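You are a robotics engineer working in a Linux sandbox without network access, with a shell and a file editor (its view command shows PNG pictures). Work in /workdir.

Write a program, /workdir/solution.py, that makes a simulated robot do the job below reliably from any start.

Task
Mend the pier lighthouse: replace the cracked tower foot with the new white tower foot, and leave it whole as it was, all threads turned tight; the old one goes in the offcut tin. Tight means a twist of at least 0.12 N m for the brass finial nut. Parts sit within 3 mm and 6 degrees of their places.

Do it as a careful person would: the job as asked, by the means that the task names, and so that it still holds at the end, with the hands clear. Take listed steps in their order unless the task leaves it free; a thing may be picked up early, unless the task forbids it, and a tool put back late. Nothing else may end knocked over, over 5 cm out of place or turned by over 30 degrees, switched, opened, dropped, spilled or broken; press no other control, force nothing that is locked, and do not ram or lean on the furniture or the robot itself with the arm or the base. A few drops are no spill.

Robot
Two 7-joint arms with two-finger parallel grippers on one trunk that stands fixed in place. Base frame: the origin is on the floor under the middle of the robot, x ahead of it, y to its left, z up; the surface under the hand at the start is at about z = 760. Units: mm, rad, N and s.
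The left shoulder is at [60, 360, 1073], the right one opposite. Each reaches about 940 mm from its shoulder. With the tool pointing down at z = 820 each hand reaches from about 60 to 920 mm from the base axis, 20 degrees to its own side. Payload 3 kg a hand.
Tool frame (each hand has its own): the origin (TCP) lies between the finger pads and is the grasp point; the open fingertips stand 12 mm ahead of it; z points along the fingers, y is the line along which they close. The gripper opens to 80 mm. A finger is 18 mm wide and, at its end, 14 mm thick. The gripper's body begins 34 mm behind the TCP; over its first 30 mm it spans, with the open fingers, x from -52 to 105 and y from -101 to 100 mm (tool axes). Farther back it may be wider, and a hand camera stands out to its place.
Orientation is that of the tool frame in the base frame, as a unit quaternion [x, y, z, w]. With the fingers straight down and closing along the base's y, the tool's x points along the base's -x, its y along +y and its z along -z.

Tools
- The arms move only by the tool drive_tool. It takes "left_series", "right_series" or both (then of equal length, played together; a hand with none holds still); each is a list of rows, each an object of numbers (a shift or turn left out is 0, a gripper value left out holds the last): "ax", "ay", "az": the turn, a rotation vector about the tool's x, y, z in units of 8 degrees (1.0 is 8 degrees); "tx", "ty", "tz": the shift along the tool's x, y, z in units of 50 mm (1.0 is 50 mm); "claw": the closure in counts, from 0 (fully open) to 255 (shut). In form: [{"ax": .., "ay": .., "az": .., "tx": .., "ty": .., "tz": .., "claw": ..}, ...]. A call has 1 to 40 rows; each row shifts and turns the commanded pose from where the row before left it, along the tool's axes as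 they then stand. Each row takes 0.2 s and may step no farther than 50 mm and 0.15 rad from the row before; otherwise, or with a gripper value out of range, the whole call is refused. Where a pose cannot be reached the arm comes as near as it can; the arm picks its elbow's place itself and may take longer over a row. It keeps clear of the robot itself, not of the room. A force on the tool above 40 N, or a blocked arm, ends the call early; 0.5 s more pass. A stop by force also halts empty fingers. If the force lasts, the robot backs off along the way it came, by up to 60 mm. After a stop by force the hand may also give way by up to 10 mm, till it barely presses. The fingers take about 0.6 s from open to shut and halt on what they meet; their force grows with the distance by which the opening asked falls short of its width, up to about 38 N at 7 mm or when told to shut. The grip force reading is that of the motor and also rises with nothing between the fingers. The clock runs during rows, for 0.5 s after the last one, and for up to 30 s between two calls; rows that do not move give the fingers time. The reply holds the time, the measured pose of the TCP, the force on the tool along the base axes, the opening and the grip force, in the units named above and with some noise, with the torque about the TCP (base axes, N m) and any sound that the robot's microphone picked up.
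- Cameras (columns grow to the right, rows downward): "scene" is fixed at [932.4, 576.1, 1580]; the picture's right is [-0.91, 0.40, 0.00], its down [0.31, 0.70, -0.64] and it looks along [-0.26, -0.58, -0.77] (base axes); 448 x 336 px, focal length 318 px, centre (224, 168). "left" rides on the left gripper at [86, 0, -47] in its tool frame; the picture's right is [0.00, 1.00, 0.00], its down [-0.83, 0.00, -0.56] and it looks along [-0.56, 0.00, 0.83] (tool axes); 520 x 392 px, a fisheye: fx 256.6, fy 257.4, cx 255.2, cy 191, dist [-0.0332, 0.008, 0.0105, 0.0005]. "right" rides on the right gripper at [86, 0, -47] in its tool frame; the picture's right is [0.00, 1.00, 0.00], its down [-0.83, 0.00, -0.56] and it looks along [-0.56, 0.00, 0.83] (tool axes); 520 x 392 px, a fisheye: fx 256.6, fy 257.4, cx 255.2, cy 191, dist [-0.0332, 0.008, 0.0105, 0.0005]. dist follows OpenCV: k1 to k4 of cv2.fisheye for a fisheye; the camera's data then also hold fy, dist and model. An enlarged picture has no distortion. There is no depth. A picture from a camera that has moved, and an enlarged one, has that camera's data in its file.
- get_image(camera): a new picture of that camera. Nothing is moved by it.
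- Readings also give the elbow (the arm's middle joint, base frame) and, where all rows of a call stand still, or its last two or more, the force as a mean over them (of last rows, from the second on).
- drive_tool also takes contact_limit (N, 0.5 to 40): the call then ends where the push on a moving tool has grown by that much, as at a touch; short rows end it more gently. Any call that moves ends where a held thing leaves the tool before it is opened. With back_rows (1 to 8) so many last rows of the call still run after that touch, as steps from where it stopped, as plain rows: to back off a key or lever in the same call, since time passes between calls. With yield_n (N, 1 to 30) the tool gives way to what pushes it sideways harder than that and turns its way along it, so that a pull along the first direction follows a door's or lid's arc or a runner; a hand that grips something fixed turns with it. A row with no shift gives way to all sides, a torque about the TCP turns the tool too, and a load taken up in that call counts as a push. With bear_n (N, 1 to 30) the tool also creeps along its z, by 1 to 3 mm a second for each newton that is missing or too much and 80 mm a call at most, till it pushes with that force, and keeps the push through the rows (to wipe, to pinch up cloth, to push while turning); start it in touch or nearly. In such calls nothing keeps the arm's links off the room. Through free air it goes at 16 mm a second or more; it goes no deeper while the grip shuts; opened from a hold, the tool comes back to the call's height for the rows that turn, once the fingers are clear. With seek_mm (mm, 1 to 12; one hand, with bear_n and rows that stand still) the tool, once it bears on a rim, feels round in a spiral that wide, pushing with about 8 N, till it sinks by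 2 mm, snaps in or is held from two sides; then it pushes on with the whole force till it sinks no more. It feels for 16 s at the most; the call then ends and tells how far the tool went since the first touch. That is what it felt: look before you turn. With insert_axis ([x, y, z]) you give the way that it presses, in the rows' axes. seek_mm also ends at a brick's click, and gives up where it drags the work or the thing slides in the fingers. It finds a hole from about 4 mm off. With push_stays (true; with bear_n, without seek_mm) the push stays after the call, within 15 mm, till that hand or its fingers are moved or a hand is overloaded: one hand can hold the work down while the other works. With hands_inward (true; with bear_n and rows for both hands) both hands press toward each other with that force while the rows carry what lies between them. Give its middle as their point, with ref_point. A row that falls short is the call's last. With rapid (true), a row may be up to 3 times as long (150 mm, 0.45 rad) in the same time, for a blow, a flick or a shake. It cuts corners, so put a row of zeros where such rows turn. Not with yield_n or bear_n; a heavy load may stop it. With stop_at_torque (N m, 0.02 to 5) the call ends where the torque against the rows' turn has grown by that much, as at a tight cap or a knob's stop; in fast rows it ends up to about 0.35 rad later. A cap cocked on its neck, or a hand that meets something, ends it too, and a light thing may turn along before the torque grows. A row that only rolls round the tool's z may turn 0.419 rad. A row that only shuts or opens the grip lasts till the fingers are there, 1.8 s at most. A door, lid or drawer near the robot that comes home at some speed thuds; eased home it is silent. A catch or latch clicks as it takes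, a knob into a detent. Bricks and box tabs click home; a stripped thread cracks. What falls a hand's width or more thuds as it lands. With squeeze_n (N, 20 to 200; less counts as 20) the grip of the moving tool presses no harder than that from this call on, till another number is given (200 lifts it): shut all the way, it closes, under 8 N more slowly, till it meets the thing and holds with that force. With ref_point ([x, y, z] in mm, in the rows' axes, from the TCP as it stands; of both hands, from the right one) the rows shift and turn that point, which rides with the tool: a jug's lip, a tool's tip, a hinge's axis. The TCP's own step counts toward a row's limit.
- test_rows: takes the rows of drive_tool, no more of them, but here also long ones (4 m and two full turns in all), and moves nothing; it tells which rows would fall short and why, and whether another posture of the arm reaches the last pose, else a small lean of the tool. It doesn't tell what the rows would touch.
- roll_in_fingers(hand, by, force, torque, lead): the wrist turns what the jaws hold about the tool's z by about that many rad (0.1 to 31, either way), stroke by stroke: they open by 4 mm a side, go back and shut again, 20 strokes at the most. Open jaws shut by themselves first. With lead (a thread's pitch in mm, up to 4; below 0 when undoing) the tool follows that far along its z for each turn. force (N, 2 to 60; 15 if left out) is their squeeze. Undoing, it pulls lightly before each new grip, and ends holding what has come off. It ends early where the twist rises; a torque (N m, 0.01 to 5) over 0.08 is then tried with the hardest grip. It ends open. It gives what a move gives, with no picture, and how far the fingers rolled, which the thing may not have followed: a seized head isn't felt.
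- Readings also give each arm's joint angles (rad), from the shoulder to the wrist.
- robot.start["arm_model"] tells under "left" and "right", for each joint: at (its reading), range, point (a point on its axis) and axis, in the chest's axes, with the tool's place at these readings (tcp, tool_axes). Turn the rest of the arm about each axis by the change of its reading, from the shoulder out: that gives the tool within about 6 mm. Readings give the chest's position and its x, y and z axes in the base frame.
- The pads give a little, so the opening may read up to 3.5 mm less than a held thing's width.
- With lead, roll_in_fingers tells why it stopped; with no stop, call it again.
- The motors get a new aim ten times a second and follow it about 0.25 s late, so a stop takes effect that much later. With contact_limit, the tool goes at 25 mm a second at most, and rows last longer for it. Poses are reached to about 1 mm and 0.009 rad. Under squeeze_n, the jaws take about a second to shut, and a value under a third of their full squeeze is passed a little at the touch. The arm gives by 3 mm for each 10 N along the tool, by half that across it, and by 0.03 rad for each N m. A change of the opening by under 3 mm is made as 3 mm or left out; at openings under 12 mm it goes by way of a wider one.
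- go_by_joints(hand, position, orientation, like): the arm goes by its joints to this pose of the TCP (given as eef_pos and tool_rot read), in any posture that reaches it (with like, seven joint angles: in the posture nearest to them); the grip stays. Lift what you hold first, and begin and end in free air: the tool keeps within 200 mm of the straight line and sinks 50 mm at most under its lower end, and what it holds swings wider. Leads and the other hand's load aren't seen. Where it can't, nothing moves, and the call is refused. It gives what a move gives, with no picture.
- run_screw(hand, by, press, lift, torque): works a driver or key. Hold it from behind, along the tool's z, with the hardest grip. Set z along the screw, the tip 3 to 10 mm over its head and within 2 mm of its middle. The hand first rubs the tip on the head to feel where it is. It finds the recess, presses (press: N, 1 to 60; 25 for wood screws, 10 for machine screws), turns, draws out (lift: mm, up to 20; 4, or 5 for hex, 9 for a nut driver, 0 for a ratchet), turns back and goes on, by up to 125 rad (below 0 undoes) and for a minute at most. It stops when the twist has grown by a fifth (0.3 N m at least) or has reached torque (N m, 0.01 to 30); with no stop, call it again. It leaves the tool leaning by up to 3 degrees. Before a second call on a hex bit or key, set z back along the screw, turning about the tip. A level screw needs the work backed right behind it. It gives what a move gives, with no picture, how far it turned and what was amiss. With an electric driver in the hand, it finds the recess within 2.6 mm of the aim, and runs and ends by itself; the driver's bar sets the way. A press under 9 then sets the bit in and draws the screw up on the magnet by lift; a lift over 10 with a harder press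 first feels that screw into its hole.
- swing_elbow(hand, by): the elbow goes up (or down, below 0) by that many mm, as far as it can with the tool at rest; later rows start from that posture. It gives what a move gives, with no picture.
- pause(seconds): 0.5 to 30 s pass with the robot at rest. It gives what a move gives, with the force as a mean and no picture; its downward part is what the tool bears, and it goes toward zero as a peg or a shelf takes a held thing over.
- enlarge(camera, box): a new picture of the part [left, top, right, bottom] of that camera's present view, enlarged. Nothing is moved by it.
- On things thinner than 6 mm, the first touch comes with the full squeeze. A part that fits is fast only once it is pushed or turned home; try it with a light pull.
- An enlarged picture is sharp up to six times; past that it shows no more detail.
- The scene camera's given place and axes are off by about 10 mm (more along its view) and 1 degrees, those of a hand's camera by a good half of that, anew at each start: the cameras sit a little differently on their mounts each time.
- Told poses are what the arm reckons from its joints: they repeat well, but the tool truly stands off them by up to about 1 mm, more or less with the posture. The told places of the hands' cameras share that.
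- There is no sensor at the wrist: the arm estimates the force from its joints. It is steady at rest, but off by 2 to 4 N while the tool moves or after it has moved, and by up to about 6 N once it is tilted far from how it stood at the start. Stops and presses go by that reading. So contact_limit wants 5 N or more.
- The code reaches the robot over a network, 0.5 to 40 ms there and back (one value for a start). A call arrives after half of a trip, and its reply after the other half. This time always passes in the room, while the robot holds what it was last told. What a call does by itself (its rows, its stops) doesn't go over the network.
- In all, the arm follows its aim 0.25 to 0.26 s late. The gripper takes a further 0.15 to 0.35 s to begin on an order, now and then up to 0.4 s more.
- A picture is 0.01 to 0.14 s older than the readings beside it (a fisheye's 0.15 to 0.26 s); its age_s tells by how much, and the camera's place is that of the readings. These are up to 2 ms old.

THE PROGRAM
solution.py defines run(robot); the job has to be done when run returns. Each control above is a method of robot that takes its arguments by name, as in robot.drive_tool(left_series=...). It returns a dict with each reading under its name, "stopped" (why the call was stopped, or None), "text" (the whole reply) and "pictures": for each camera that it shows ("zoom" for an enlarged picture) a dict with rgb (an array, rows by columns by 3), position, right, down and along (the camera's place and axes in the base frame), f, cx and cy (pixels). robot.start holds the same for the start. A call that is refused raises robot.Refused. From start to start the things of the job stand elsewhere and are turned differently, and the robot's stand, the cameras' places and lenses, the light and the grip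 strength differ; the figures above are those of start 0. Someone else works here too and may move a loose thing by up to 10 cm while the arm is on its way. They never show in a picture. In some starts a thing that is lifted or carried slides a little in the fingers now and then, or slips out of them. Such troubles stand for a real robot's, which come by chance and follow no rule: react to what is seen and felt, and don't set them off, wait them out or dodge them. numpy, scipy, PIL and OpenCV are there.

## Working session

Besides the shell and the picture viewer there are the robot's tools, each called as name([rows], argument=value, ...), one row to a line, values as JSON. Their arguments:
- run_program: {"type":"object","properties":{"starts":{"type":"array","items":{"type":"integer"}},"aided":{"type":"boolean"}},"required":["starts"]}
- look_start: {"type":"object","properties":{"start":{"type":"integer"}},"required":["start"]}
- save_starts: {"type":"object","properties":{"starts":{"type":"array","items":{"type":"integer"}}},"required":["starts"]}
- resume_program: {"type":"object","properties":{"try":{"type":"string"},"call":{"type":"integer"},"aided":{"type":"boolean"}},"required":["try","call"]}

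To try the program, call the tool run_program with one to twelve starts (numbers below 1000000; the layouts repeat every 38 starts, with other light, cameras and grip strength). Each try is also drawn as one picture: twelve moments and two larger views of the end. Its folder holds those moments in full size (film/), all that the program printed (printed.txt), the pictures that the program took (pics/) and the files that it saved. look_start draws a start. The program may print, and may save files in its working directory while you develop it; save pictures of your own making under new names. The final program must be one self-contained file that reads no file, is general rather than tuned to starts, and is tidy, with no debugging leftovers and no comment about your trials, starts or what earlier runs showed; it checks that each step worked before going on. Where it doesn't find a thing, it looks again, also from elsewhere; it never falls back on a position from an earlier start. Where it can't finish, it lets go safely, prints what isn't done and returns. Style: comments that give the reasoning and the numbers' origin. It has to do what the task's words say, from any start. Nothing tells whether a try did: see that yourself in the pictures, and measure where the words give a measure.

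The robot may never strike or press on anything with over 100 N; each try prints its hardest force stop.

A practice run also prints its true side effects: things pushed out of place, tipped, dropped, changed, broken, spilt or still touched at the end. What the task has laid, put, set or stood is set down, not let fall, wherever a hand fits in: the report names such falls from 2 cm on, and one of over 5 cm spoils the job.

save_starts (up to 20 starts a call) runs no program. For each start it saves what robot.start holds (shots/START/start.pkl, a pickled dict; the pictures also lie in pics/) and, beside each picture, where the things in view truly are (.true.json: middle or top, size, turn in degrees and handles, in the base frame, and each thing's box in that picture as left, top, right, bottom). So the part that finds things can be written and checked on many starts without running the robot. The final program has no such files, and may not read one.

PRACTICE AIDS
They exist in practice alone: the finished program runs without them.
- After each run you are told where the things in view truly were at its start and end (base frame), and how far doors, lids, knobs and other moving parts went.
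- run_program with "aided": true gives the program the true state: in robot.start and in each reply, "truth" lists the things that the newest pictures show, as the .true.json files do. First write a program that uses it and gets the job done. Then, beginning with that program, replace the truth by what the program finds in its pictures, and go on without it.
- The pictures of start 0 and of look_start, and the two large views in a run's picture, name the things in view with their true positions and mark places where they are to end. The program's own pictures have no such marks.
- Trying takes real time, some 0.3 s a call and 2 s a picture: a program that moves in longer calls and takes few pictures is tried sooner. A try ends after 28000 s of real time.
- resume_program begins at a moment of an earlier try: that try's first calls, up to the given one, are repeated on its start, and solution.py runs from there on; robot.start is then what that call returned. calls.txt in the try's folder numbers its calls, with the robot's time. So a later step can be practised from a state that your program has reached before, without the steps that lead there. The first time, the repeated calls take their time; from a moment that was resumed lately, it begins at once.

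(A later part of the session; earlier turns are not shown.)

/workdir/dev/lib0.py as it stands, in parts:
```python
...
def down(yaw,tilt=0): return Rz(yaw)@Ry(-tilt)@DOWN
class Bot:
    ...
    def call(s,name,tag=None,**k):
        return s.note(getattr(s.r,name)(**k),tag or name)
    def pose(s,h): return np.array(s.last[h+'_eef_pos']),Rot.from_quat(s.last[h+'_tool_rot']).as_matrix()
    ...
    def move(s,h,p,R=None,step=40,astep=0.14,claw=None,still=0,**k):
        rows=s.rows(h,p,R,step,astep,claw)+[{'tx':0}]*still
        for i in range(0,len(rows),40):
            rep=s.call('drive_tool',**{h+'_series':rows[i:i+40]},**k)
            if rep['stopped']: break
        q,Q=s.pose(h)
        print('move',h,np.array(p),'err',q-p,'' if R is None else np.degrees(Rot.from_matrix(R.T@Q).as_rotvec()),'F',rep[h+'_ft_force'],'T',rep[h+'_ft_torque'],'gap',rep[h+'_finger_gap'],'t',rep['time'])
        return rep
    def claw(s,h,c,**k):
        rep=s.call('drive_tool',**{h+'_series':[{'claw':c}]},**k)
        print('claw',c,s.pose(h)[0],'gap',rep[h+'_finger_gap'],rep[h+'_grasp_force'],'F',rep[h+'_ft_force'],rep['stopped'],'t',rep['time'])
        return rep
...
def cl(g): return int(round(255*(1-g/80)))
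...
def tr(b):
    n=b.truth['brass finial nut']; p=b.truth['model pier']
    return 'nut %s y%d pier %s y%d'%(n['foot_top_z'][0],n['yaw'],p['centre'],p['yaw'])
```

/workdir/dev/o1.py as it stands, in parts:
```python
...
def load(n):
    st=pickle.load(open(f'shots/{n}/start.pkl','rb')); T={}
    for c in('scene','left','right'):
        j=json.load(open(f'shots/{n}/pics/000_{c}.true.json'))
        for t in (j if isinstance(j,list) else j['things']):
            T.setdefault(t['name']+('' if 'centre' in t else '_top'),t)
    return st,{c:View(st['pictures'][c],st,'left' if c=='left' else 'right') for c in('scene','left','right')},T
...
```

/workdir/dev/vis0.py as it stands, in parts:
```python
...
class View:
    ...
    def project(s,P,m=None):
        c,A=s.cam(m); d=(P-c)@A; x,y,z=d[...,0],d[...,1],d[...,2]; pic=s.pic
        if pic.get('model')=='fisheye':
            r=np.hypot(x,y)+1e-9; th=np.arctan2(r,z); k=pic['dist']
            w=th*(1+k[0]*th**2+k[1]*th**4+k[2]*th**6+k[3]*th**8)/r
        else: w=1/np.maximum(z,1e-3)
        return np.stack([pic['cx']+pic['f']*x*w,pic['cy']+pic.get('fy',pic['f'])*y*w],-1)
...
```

View /workdir/v/a.png

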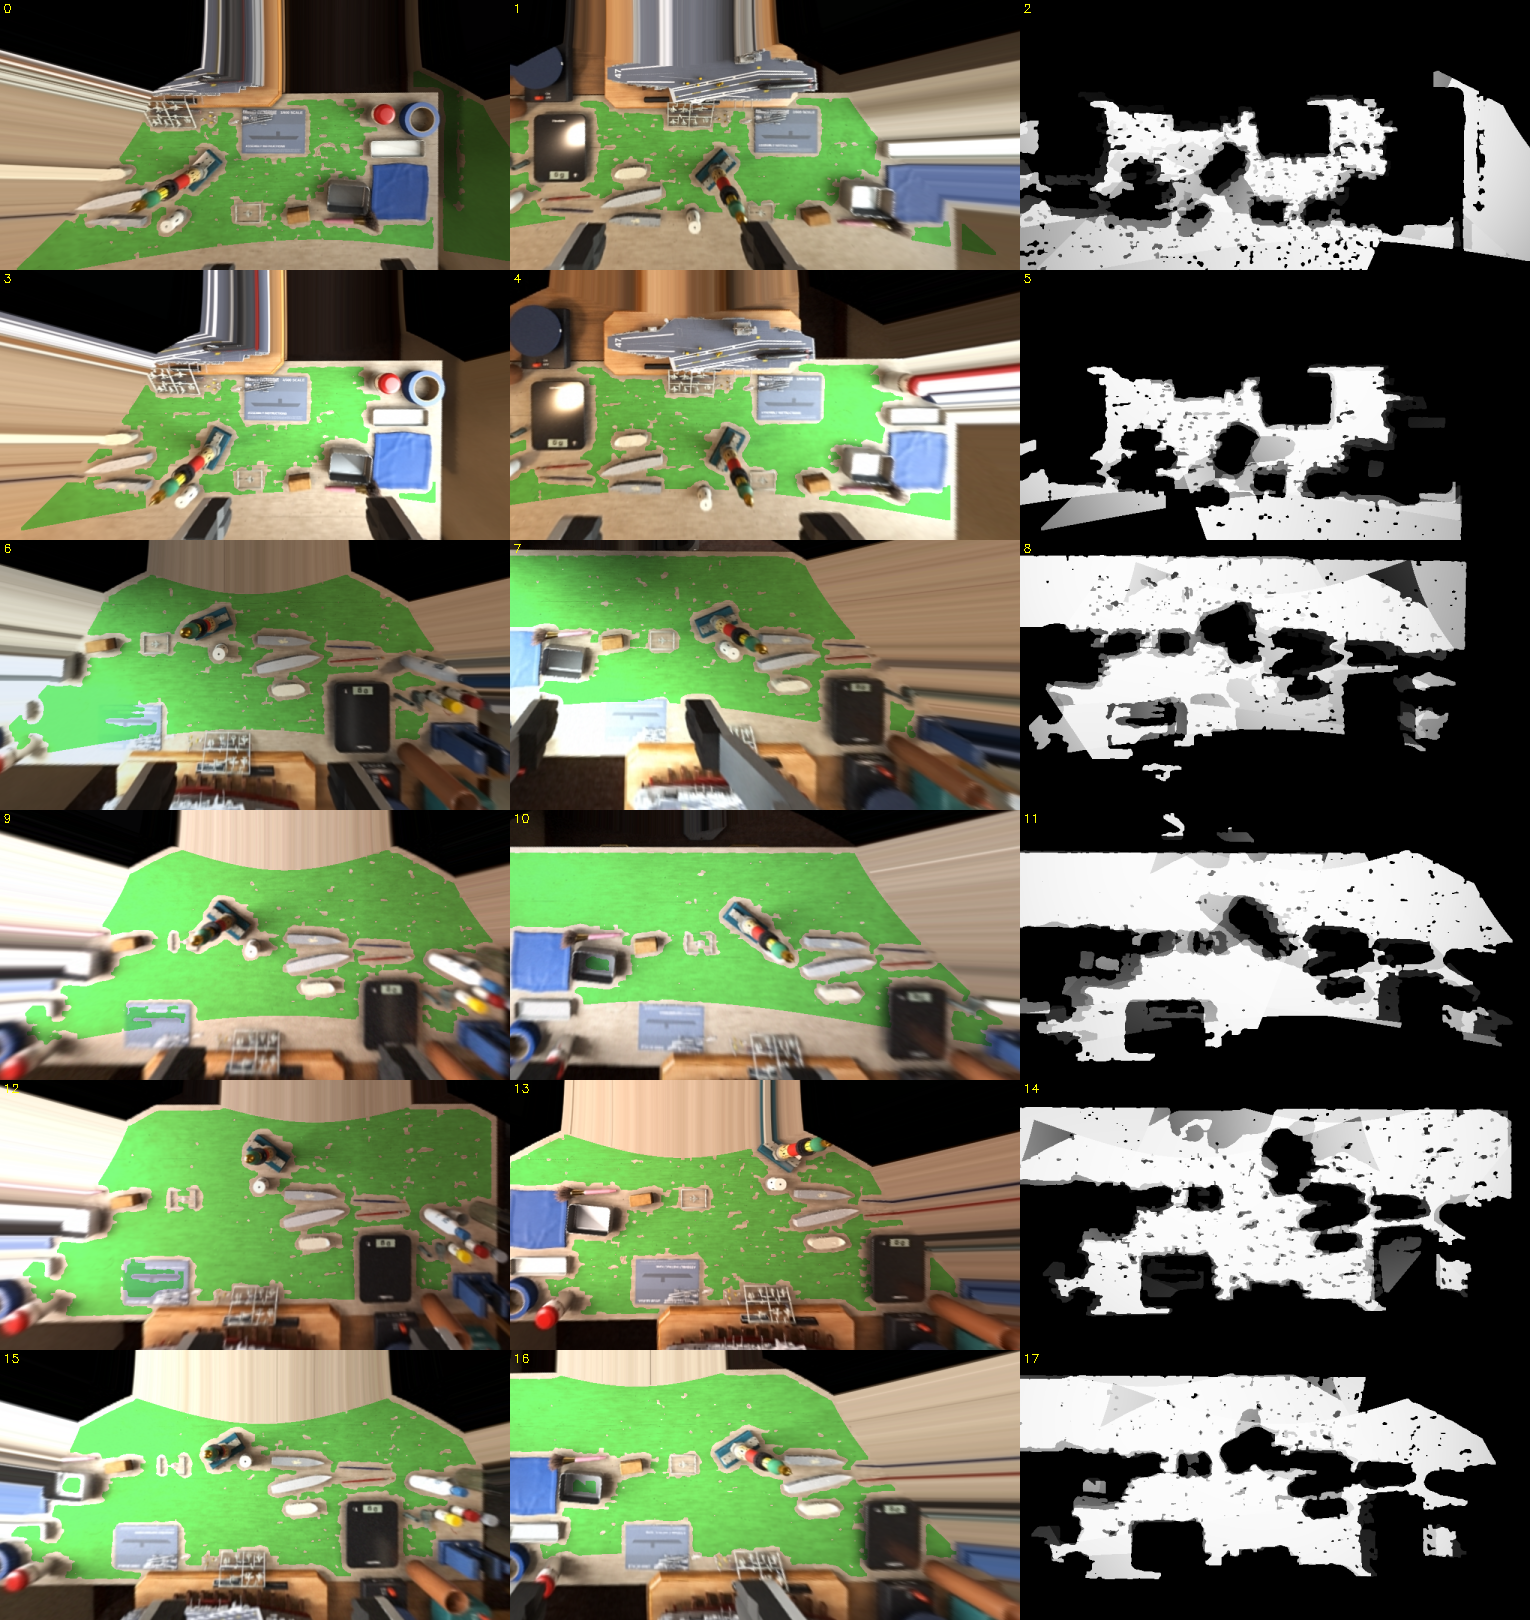

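```bash
cd /workdir && python3 - <<'E'
import pickle
for s in (2,3,5,7,13,15):
    L=pickle.load(open(f'runs/012_start{s}/log.pkl','rb'))
    print(s,max(e[1].get('right_grasp_force',0) for e in L))
E
cat > dev/e10.py <<'E'
def main(b):
    h='right'
    P=np.array(b.truth['model pier']['centre']); py=b.truth['model pier']['yaw']
    b.move('left',[420,400,1100],down(0))
    y=py+90
    b.move(h,[P[0],P[1],960],down(y),claw=cl(36))
    b.move(h,[P[0],P[1],918],down(y),step=15)
    b.move(h,[P[0],P[1],911],down(y),step=15,still=1)
    D=lambda rows,**k: b.call('drive_tool',right_series=rows,**k)
    def S(tag,r): print(tag,r['right_eef_pos'],r['right_ft_force'],r['right_grasp_force'],r['right_finger_gap'],tr(b),r['stopped']); return r
    S('grip',D([{'claw':255}]))
    W=[]
    for i in range(4): W.append(D([{'tz':-2/50}])['right_ft_force'][2])
    for i in range(4): W.append(D([{'tz':2/50}])['right_ft_force'][2])
    print('lift',W)
    for i in range(9):
        r=S('down',D([{'tz':1.5/50}]))
        if r['right_eef_pos'][2]<907.3 or r['right_ft_force'][2]>33: break
    D([{'tz':-0.3*r['right_ft_force'][2]/50}])
    b.claw(h,cl(40)); b.move(h,b.pose(h)[0]+[0,0,50])
    print('free',[D([{'tz':s/50}])['right_ft_force'][2] for s in (2,2,2,2,-2,-2,-2,-2)])
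    print('\n'*2000)
E
cat dev/lib0.py dev/e10.py > solution.py
```

```text
2 33.9
3 28.0
5 38.7
7 33.4
13 32.7
15 32.9
```

run_program(starts=[2,3], aided=true)

```text
start 2: the program ran to its end; ended at 30 s after 33 calls; force stops 0; side effects: none; picture: runs/013_start2/film.png
truly, at the start (base frame, mm): model pier middle [436.0, -154.0, 832.0], turned -92.0 degrees; white tower foot middle [509.0, -12.0, 778.0], turned -89.0 degrees; red tower top middle [436.0, -154.0, 833.0], turned -92.0 degrees; black gallery middle [436.0, -154.0, 856.0], turned -92.0 degrees; yellow lantern middle [436.0, -154.0, 869.0], turned -92.0 degrees; green roof middle [436.0, -154.0, 888.0], turned -92.0 degrees; brass finial nut middle [436.0, -154.0, 906.0], turned -92.0 degrees; cracked tower foot middle [436.0, -154.0, 800.0], turned -92.0 degrees; offcut tin top [600.0, -560.0, 761.0], turned -90.0 degrees; cork sanding block middle [540.0, -400.0, 772.0], turned -82.0 degrees; tiny jet middle [540.0, -228.0, 764.0], turned -90.0 degrees; spare runner middle [540.0, -230.0, 762.0], turned -90.0 degrees; frigate hull middle [530.0, 190.0, 769.0], turned -93.0 degrees; middle table drawer middle [417.0, -30.0, 654.0], slid to 0.0 (shut 0.0, open 310.0); destroyer hull middle [600.0, 200.0, 769.0], turned -78.0 degrees; dusting brush middle [515.0, -570.0, 776.0], turned -87.0 degrees
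truly, at the end (base frame, mm): model pier middle [437.0, -154.0, 832.0], turned -92.0 degrees; white tower foot middle [509.0, -12.0, 778.0], turned -89.0 degrees; red tower top middle [437.0, -154.0, 833.0], turned -92.0 degrees; black gallery middle [437.0, -154.0, 856.0], turned -92.0 degrees; yellow lantern middle [437.0, -154.0, 869.0], turned -92.0 degrees; green roof middle [437.0, -154.0, 888.0], turned -92.0 degrees; brass finial nut middle [437.0, -154.0, 906.0], turned -92.0 degrees; cracked tower foot middle [437.0, -154.0, 800.0], turned -92.0 degrees; offcut tin top [600.0, -560.0, 761.0], turned -90.0 degrees; tiny jet middle [540.0, -228.0, 764.0], turned -90.0 degrees; spare runner middle [540.0, -230.0, 762.0], turned -90.0 degrees; cork sanding block middle [540.0, -400.0, 772.0], turned -82.0 degrees; middle table drawer middle [417.0, -30.0, 654.0], slid to 0.0 (shut 0.0, open 310.0); blue detail brush middle [555.0, 419.0, 763.0], turned -93.0 degrees; red paint brush middle [595.0, 429.0, 763.0], turned -86.0 degrees; frigate hull middle [530.0, 190.0, 769.0], turned -93.0 degrees
truly, parts that move: middle table drawer slides from 0 (shut) to 310 (open) mm: 0 at the start, 0 to 0 on the way, 0 at the end; kitchen scale tare button slides from 0 (shut) to 2 (open) mm: -0 at the start, -0 to -0 on the way, -0 at the end
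er [437.0, -154.0, 832.0] y-92 None
down [437.2, -154.0, 910.6] [-5.5, -4.8, 22.8] 33.0 19.1 nut 896.0 y-92 pier [437.0, -154.0, 832.0] y-92 None
down [437.4, -154.1, 908.4] [-5.4, -8.2, 22.9] 32.3 19.3 nut 896.0 y-92 pier [437.0, -154.0, 832.0] y-92 None
claw 128 [ 437.2 -154.2  908.4] gap 40.2 0.1 F [-0.7, -3.4, 1.4] None t 23.6
move right [ 437.2 -154.2  958.4] err [-1.3  0.6 -3.7]  F [-1.6, -2.0, -1.7] T [0.18, -0.33, -0.06] gap 40.2 t 24.5
free [-0.9, 1.1, 0.3, 0.5, -0.3, -1.3, 0.9, -0.4]

start 3: the program ran to its end; ended at 30 s after 32 calls; force stops 0; side effects: none; picture: runs/013_start3/film.png
truly, at the start (base frame, mm): model pier middle [473.0, -147.0, 832.0], turned -67.0 degrees; white tower foot middle [561.0, -113.0, 778.0], turned -100.0 degrees; red tower top middle [473.0, -147.0, 833.0], turned -67.0 degrees; black gallery middle [473.0, -147.0, 856.0], turned -67.0 degrees; yellow lantern middle [473.0, -147.0, 869.0], turned -67.0 degrees; green roof middle [473.0, -147.0, 888.0], turned -67.0 degrees; brass finial nut middle [473.0, -147.0, 906.0], turned -67.0 degrees; cracked tower foot middle [473.0, -147.0, 800.0], turned -67.0 degrees; offcut tin top [600.0, -660.0, 761.0], turned -90.0 degrees; frigate hull middle [530.0, 90.0, 769.0], turned -93.0 degrees; destroyer hull middle [600.0, 100.0, 769.0], turned -78.0 degrees; tug hull middle [685.0, 100.0, 770.0], turned -85.0 degrees; cork sanding block middle [540.0, -500.0, 772.0], turned -82.0 degrees; tiny jet middle [540.0, -328.0, 764.0], turned -90.0 degrees; spare runner middle [540.0, -330.0, 762.0], turned -90.0 degrees; dusting brush middle [515.0, -670.0, 776.0], turned -87.0 degrees
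truly, at the end (base frame, mm): model pier middle [474.0, -147.0, 832.0], turned -67.0 degrees; white tower foot middle [561.0, -113.0, 778.0], turned -100.0 degrees; red tower top middle [474.0, -147.0, 833.0], turned -67.0 degrees; black gallery middle [474.0, -147.0, 856.0], turned -67.0 degrees; yellow lantern middle [474.0, -147.0, 869.0], turned -67.0 degrees; green roof middle [474.0, -147.0, 888.0], turned -67.0 degrees; brass finial nut middle [474.0, -147.0, 906.0], turned -67.0 degrees; cracked tower foot middle [474.0, -147.0, 800.0], turned -67.0 degrees; offcut tin top [600.0, -660.0, 761.0], turned -90.0 degrees; tiny jet middle [540.0, -328.0, 764.0], turned -90.0 degrees; spare runner middle [540.0, -330.0, 762.0], turned -90.0 degrees; frigate hull middle [530.0, 90.0, 769.0], turned -93.0 degrees; middle table drawer middle [417.0, -130.0, 654.0], slid to 0.0 (shut 0.0, open 310.0); destroyer hull middle [600.0, 100.0, 769.0], turned -78.0 degrees; blue detail brush middle [555.0, 319.0, 763.0], turned -93.0 degrees; tug hull middle [685.0, 100.0, 770.0], turned -85.0 degrees
truly, parts that move: kitchen scale tare button slides from 0 (shut) to 2 (open) mm: -0 at the start, -0 to -0 on the way, -0 at the end; middle table drawer slides from 0 (shut) to 310 (open) mm: 0 at the start, 0 to 0 on the way, 0 at the end
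0 y-67 pier [474.0, -147.0, 832.0] y-67 None
down [474.5, -146.5, 908.3] [0.3, -1.6, 14.7] 26.7 19.5 nut 896.0 y-67 pier [474.0, -147.0, 832.0] y-67 None
down [474.6, -146.5, 907.0] [-0.5, -3.5, 16.4] 27.1 19.2 nut 896.0 y-67 pier [474.0, -147.0, 832.0] y-67 None
claw 128 [ 474.6 -146.6  907.1] gap 40.2 0.1 F [1.4, -0.5, 1.3] None t 23.1
move right [ 474.6 -146.6  957.1] err [-0.7  0.  -3.4]  F [1.0, 1.4, 1.1] T [-0.08, -0.06, 0.05] gap 40.2 t 24.0
free [1.0, 0.6, 0.7, 0.9, 0.6, 0.5, 0.1, 0.6]
```

```bash
cd /workdir && for s in 2 3; do grep -v '^$' runs/013_start$s/printed.txt | grep -v '^move' | cut -c1-200; done
```

```text
grip [436.3, -154.2, 911.3] [-1.1, -2.6, 1.3] 32.8 19.1 nut 896.0 y-92 pier [436.0, -154.0, 833.0] y-92 None
lift [-3.0, -4.0, -4.5, -3.9, -3.7, -4.2, -3.8, -4.0]
down [436.7, -154.2, 911.2] [-1.3, -1.7, -0.5] 33.2 19.1 nut 896.0 y-92 pier [437.0, -154.0, 833.0] y-92 None
down [436.7, -154.2, 911.2] [-3.1, -2.9, 4.2] 32.9 19.1 nut 896.0 y-92 pier [437.0, -154.0, 832.0] y-92 None
down [436.7, -154.1, 911.2] [-2.4, -5.1, 6.9] 33.4 19.1 nut 896.0 y-92 pier [437.0, -154.0, 832.0] y-92 None
down [436.8, -154.1, 911.2] [-3.8, -5.9, 12.0] 33.0 19.1 nut 896.0 y-92 pier [437.0, -154.0, 832.0] y-92 None
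down [436.8, -154.0, 911.2] [-4.6, -5.6, 14.4] 32.8 19.1 nut 896.0 y-92 pier [437.0, -154.0, 832.0] y-92 None
down [436.9, -153.9, 911.2] [-5.5, -6.8, 17.4] 32.9 19.1 nut 896.0 y-92 pier [437.0, -154.0, 832.0] y-92 None
down [437.0, -153.9, 911.0] [-6.6, -7.4, 21.8] 32.8 19.1 nut 896.0 y-92 pier [437.0, -154.0, 832.0] y-92 None
down [437.2, -154.0, 910.6] [-5.5, -4.8, 22.8] 33.0 19.1 nut 896.0 y-92 pier [437.0, -154.0, 832.0] y-92 None
down [437.4, -154.1, 908.4] [-5.4, -8.2, 22.9] 32.3 19.3 nut 896.0 y-92 pier [437.0, -154.0, 832.0] y-92 None
claw 128 [ 437.2 -154.2  908.4] gap 40.2 0.1 F [-0.7, -3.4, 1.4] None t 23.6
free [-0.9, 1.1, 0.3, 0.5, -0.3, -1.3, 0.9, -0.4]
grip [473.6, -147.0, 911.2] [-2.1, 0.5, -0.6] 27.2 19.2 nut 896.0 y-67 pier [473.0, -147.0, 832.0] y-67 None
lift [-5.4, -5.2, -4.5, -5.2, -3.7, -2.6, -3.5, -2.4]
down [473.7, -147.0, 911.3] [0.9, 0.8, 1.4] 26.9 19.2 nut 896.0 y-67 pier [474.0, -147.0, 832.0] y-67 None
down [473.7, -147.0, 911.3] [-0.5, 0.0, 6.5] 26.6 19.2 nut 896.0 y-67 pier [474.0, -147.0, 832.0] y-67 None
down [473.8, -146.9, 911.3] [-1.1, -0.4, 9.0] 27.1 19.2 nut 896.0 y-67 pier [474.0, -147.0, 832.0] y-67 None
down [474.4, -146.7, 911.3] [-1.6, -1.7, 13.8] 26.9 19.2 nut 896.0 y-67 pier [474.0, -147.0, 833.0] y-67 None
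down [474.3, -146.7, 910.9] [-1.9, -1.2, 14.7] 26.5 19.2 nut 896.0 y-67 pier [474.0, -147.0, 833.0] y-67 None
down [474.4, -146.5, 909.4] [-0.1, -1.0, 14.7] 26.6 19.2 nut 896.0 y-67 pier [474.0, -147.0, 832.0] y-67 None
down [474.5, -146.5, 908.3] [0.3, -1.6, 14.7] 26.7 19.5 nut 896.0 y-67 pier [474.0, -147.0, 832.0] y-67 None
down [474.6, -146.5, 907.0] [-0.5, -3.5, 16.4] 27.1 19.2 nut 896.0 y-67 pier [474.0, -147.0, 832.0] y-67 None
claw 128 [ 474.6 -146.6  907.1] gap 40.2 0.1 F [1.4, -0.5, 1.3] None t 23.1
free [1.0, 0.6, 0.7, 0.9, 0.6, 0.5, 0.1, 0.6]
```

```bash
mkdir -p /workdir/src && cd /workdir && python3 - <<'E'
import pickle,numpy as np
st=pickle.load(open('shots/2/start.pkl','rb'))
m=st['arm_model']['right']
for k in m: print(k,m[k])
L=pickle.load(open('runs/004_start2/log.pkl','rb'))
for e in L:
    for k,v in e[1].items():
        if 'reach' in k: print(k,v)
E
cat > src/a_base.py <<'E'
"""Mend the pier lighthouse.

The lighthouse is a stack of turned parts on a rod, held by a finial nut. One hand
unscrews the nut, stands the parts on free table, puts the cracked foot in the tin,
threads the new foot and the parts back on and turns the nut tight. Every place comes
from fitting the things' outlines to pictures from the hand's camera.
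Lengths are in mm, angles in rad.
"""
from dataclasses import dataclass

import cv2
import numpy as np
from scipy.spatial.transform import Rotation

TABLE = 760.0
UP = np.array([0.0, 0.0, 1.0])
TURN = 2 * np.pi
CLEAR = TABLE + 210      # a TCP this high carries any part over the finial (156 tall)
LEAN = np.radians(43)    # so leant, the rod passes between the palm and the camera
CAMERA = np.array([86.0, 0.0, -47.0])   # in the tool frame, as given
GIVE = 0.3               # mm that the arm yields for each newton along the tool
STILL = [{"tx": 0.0}]


class Trouble(Exception):
    """A step didn't work out."""


def rotation(vector):
    return cv2.Rodrigues(np.asarray(vector, float))[0]


def rotation_vector(matrix):
    return Rotation.from_matrix(matrix).as_rotvec()


def facing(yaw, lean=0.0):
    """Fingers down, with the hand's body leaning off toward the direction yaw."""
    return rotation(yaw * UP) @ rotation([0, lean, 0]) @ np.diag([-1.0, 1.0, -1.0])


def yaw_of(rot):
    return np.arctan2(-rot[0, 1], rot[1, 1])


def wrap(angle, period=TURN):
    return (angle + period / 2) % period - period / 2


def at(xy, z):
    return np.array([xy[0], xy[1], z], float)


def norm(vectors):
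    return np.linalg.norm(vectors, axis=-1)


def ramp(x, zero, one):
    return np.clip((x - zero) / (one - zero), 0, 1)


def blur(image, sigma):
    return cv2.GaussianBlur(np.asarray(image, np.float32), (0, 0), sigma)


E
cat > src/c_arm.py <<'E'
# ---------------------------------------------------------------------------- the arms

class Arm:
    """One arm with its gripper and its camera."""

    def __init__(self, robot, name):
        self.robot, self.name = robot, name
        self.mount = np.zeros(6)    # how the camera truly sits, see View
        self.read(robot.start)
        model, chest = robot.start["arm_model"][name], np.array(robot.start["chest position"])
        self.home = np.array(model["at"])
        self.low, self.high = np.array(model["range"]).T
        self.pivots, self.axes = np.array(model["point"]) + chest, np.array(model["axis"])
        self.home_pos, self.home_rot = np.array(model["tcp"]) + chest, np.array(model["tool_axes"]).T
        self.shoulder = self.pivots[1]

    def read(self, reply):
        self.pos = np.array(reply[self.name + "_eef_pos"])
        self.rot = Rotation.from_quat(reply[self.name + "_tool_rot"]).as_matrix()
        self.joints = np.array(reply[self.name + "_joint angles"])
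        self.gap = reply[self.name + "_finger_gap"]

    def chain(self, joints):
        """The tool's pose and each joint's point and axis at these joint angles."""
        rot, shift, pivots, axes = np.eye(3), np.zeros(3), [], []
        for pivot, axis, angle in zip(self.pivots, self.axes, joints - self.home):
            pivots.append(rot @ pivot + shift)
            axes.append(rot @ axis)
            step = rotation(axis * angle)
            shift, rot = shift + rot @ (pivot - step @ pivot), rot @ step
        return rot @ self.home_pos + shift, rot @ self.home_rot, np.array(pivots), np.array(axes)

    def posture(self, pos, rot):
        """Joint angles for a pose, elbow up, and their room to the limits (< 0: out of reach)."""
        middle, half = (self.low + self.high) / 2, (self.high - self.low) / 2
        best = self.joints, -1.0
        for roll in (-1.7, 1.7):
            joints = np.r_[self.home[:6], middle[6] + roll]
            for count in range(50):
                here, turned, pivots, axes = self.chain(joints)
                miss = np.r_[(pos - here) / 300, cv2.Rodrigues(rot @ turned.T)[0].ravel()]
                slope = np.vstack([np.cross(axes, here - pivots).T / 300, axes.T])
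                inverse = slope.T @ np.linalg.inv(slope @ slope.T + 1e-3 * np.eye(6))
                wish = np.zeros(7)
                if count < 40:      # the last rounds only close the miss
                    wish = -0.5 * ((joints - middle) / half) ** 5
                    wish[:3] += np.cross(axes[:3], pivots[3] - pivots[:3])[:, 2] / 1000
                step = inverse @ (miss - slope @ wish) + wish
                joints = np.clip(joints + step / max(1, 2 * np.abs(step).max()), self.low, self.high)
            room = (half - np.abs(joints - middle)).min()
            if norm(miss) < 0.004 and room > best[1]:
                best = joints, room
        return best

    def rows(self, poses, step=45.0, long_way=False):
        """Rows from the present pose through the given ones, in straight lines."""
        rows, pos, rot = [], self.pos, self.rot
        for goal, goal_rot in poses:
            yaw = wrap(yaw_of(goal_rot) - yaw_of(rot))
            if long_way and abs(yaw) > 0.2:
                yaw -= TURN * np.sign(yaw)
            swing = rotation_vector(rotation(-yaw * UP) @ goal_rot @ rot.T)
            count = int(max(norm(goal - pos) / step, np.hypot(yaw, norm(swing)) / 0.14)) + 1
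            stride, first = (goal - pos) / count, rot
            for share in np.arange(1, count + 1) / count:
                turned = rotation(share * yaw * UP) @ rotation(share * swing) @ first
                values = np.r_[rot.T @ stride / 50, np.degrees(rotation_vector(rot.T @ turned)) / 8]
                rows.append(dict(zip(("tx", "ty", "tz", "ax", "ay", "az"), values.tolist())))
                rot = turned
            pos = goal
        return rows

    def drive(self, rows, **options):
        """Play rows; False if they were cut short by a touch or by the arm's reach."""
        for first in range(0, len(rows), 40):
            reply = self.robot.drive_tool(**{self.name + "_series": rows[first:first + 40]}, **options)
            self.read(reply)
            if reply["stopped"] or "out of reach" in reply["text"]:
                return False
        return True

    def move(self, pos, rot=None, step=45.0):
        if not self.drive(self.rows([(pos, self.rot if rot is None else rot)], step)):
            raise Trouble("the %s arm was stopped on its way" % self.name)

    def rise(self, height):
        if self.pos[2] < height - 2:
            self.move(at(self.pos, height), step=20.0)

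    def travel(self, pos, rot, lowest=None):
        """Go to a pose over the top of things, in a posture that also reaches down to lowest."""
        height = max(CLEAR, pos[2])
        self.rise(CLEAR)
        over, under = (at(pos, height), rot), (at(pos, pos[2] if lowest is None else lowest), rot)
        for long_way in (False, True):
            if self.reaches([over, under], long_way):
                if self.drive(self.rows([over, (pos, rot)], long_way=long_way)):
                    return
                break
        # A joint move may sag by 50 mm, so it is made that much higher.
        self.rise(CLEAR + 50)
        try:
            self.read(self.robot.go_by_joints(
                hand=self.name, position=at(pos, max(height, CLEAR + 50)).tolist(),
                orientation=Rotation.from_matrix(rot).as_quat().tolist(),
                like=self.posture(*under)[0].tolist()))
        except self.robot.Refused as refusal:
            raise Trouble("the %s arm finds no way there" % self.name) from refusal
        self.move(pos, rot)

    def reaches(self, poses, long_way):
        """Ask the robot about a path. It takes 40 rows, so these are merged in threes."""
        merged, rows = [], self.rows(poses, long_way=long_way)
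        for first in range(0, len(rows), 3):
            shift, rot = np.zeros(3), np.eye(3)
            for row in rows[first:first + 3]:
                values = np.array(list(row.values()))
                shift, rot = shift + rot @ values[:3], rot @ rotation(np.radians(8 * values[3:]))
            merged.append(dict(zip(rows[0], np.r_[shift, np.degrees(rotation_vector(rot)) / 8].tolist())))
        return "every row is in reach" in self.robot.test_rows(**{self.name + "_series": merged})["text"]

    def feel_down(self, pos, rot, step=2.0):
        """Sink to pos or onto what is in the way; returns by how much it stays above pos."""
        for _ in range(4):
            before = self.pos[2]
            path = [(at(pos, max(before - 1, pos[2])), rot), (pos, rot)]
            # The force reading wanders, so a touch counts once it is felt twice at one height.
            if self.drive(self.rows(path, step), contact_limit=5) or before - self.pos[2] < 1:
                break
        return self.pos[2] - pos[2]

    def open(self, width):
        self.drive([{"claw": int(255 * (1 - min(width, 80) / 80))}])

    def shut(self):
        self.drive([{"claw": 255}])

    def roll(self, angle, advance=0.0, pace=0.41):
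        """Rows that roll about the fingers' axis (clockwise from above) and advance along it."""
        count = int(abs(angle) / pace) + 1
        return [{"az": float(np.degrees(angle) / 8 / count), "tz": float(advance / 50 / count)}] * count

    def roll_to(self, wrist):
        self.drive(self.roll(wrist - self.joints[6]))

    def rest(self):
        """Up and out to its own side, where the other arm has room."""
        self.travel(at(self.shoulder * [1, 1.2, 1] + [340, 0, 0], TABLE + 340), facing(0))

    def look(self):
        """A wide picture. It lags by a quarter second, so the arm first stands still."""
        self.drive(STILL)
        return View(self.robot.get_image(camera=self.name)["pictures"][self.name], self)

    def look_at(self, points):
        """An enlarged picture that takes in these points."""
        self.drive(STILL)
        lens = dict(self.robot.start["pictures"][self.name], position=self.pos + self.rot @ CAMERA)
        turned = self.rot @ Rotation.from_quat(self.robot.start[self.name + "_tool_rot"]).as_matrix().T
        for axis in ("right", "down", "along"):
            lens[axis] = turned @ lens[axis]
        pixels, size = View(lens, self).project(np.array(points)), np.array(lens["rgb"].shape[1::-1])
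        half = np.clip(np.ptp(pixels, axis=0).max() / 2, 44, size[1] / 2 - 1)     # sharp up to six times
        middle = np.clip((pixels.min(0) + pixels.max(0)) / 2, half, size - half)
        box = [int(side) for side in np.r_[middle - half, middle + half]]
        return View(self.robot.enlarge(camera=self.name, box=box)["pictures"]["zoom"], self)


E
```

```text
at [-0.04765, -0.7456, -0.04468, 2.58291, -0.03159, 1.30411, -0.07191]
range [[-2.86234, 2.86234], [-1.72788, 1.72788], [-2.86234, 2.86234], [0.10472, 3.03687], [-2.86234, 2.86234], [-0.57596, 3.12414], [-3.64774, 2.07694]]
point [[60.0, -360.0, 0.0], [60.0, -360.0, 0.0], [-154.1, -349.8, 232.2], [-93.8, -356.4, 288.1], [297.1, -387.2, 266.3], [297.1, -387.2, 266.3], [384.9, -393.6, 159.3]]
axis [[0.0, 0.0, 1.0], [0.0477, 0.9989, 0.0], [-0.6776, 0.0323, 0.7347], [0.0804, 0.9963, 0.0303], [0.962, -0.0696, -0.2639], [0.0721, 0.9974, -0.0002], [-0.0004, -0.0001, -1.0]]
slides [False, False, False, False, False, False, False]
tcp [384.8, -393.6, 59.3]
tool_axes [[-1.0, 0.0003, 0.0004], [0.0003, 1.0, -0.0001], [-0.0004, -0.0001, -1.0]]
right hand out of reach, approached as far as the arm can row 2 (row 2: joint 4 at its end (1 is at the shoulder); short by 5.0 mm and 0.052 rad)
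right hand out of reach, approached as far as the arm can row 16 (row 16: joint 3, 7 at its end (1 is at the shoulder); short by 8.0 mm and 0.105 rad)
right hand out of reach, approached as far as the arm can row 1 (row 1: joint 3, 7 at its end (1 is at the shoulder); short by 6.0 mm and 0.14 rad)
right hand out of reach, approached as far as the arm can row 1 (row 1: joint 3, 7 at its end (1 is at the shoulder); short by 11.0 mm and 0.14 rad)
right hand out of reach, approached as far as the arm can row 1 (row 1: joint 3, 7 at its end (1 is at the shoulder); short by 10.0 mm and 0.14 rad)
right hand out of reach, approached as far as the arm can row 1 (row 1: joint 3, 7 at its end (1 is at the shoulder); short by 32.0 mm and 0.122 rad)
```

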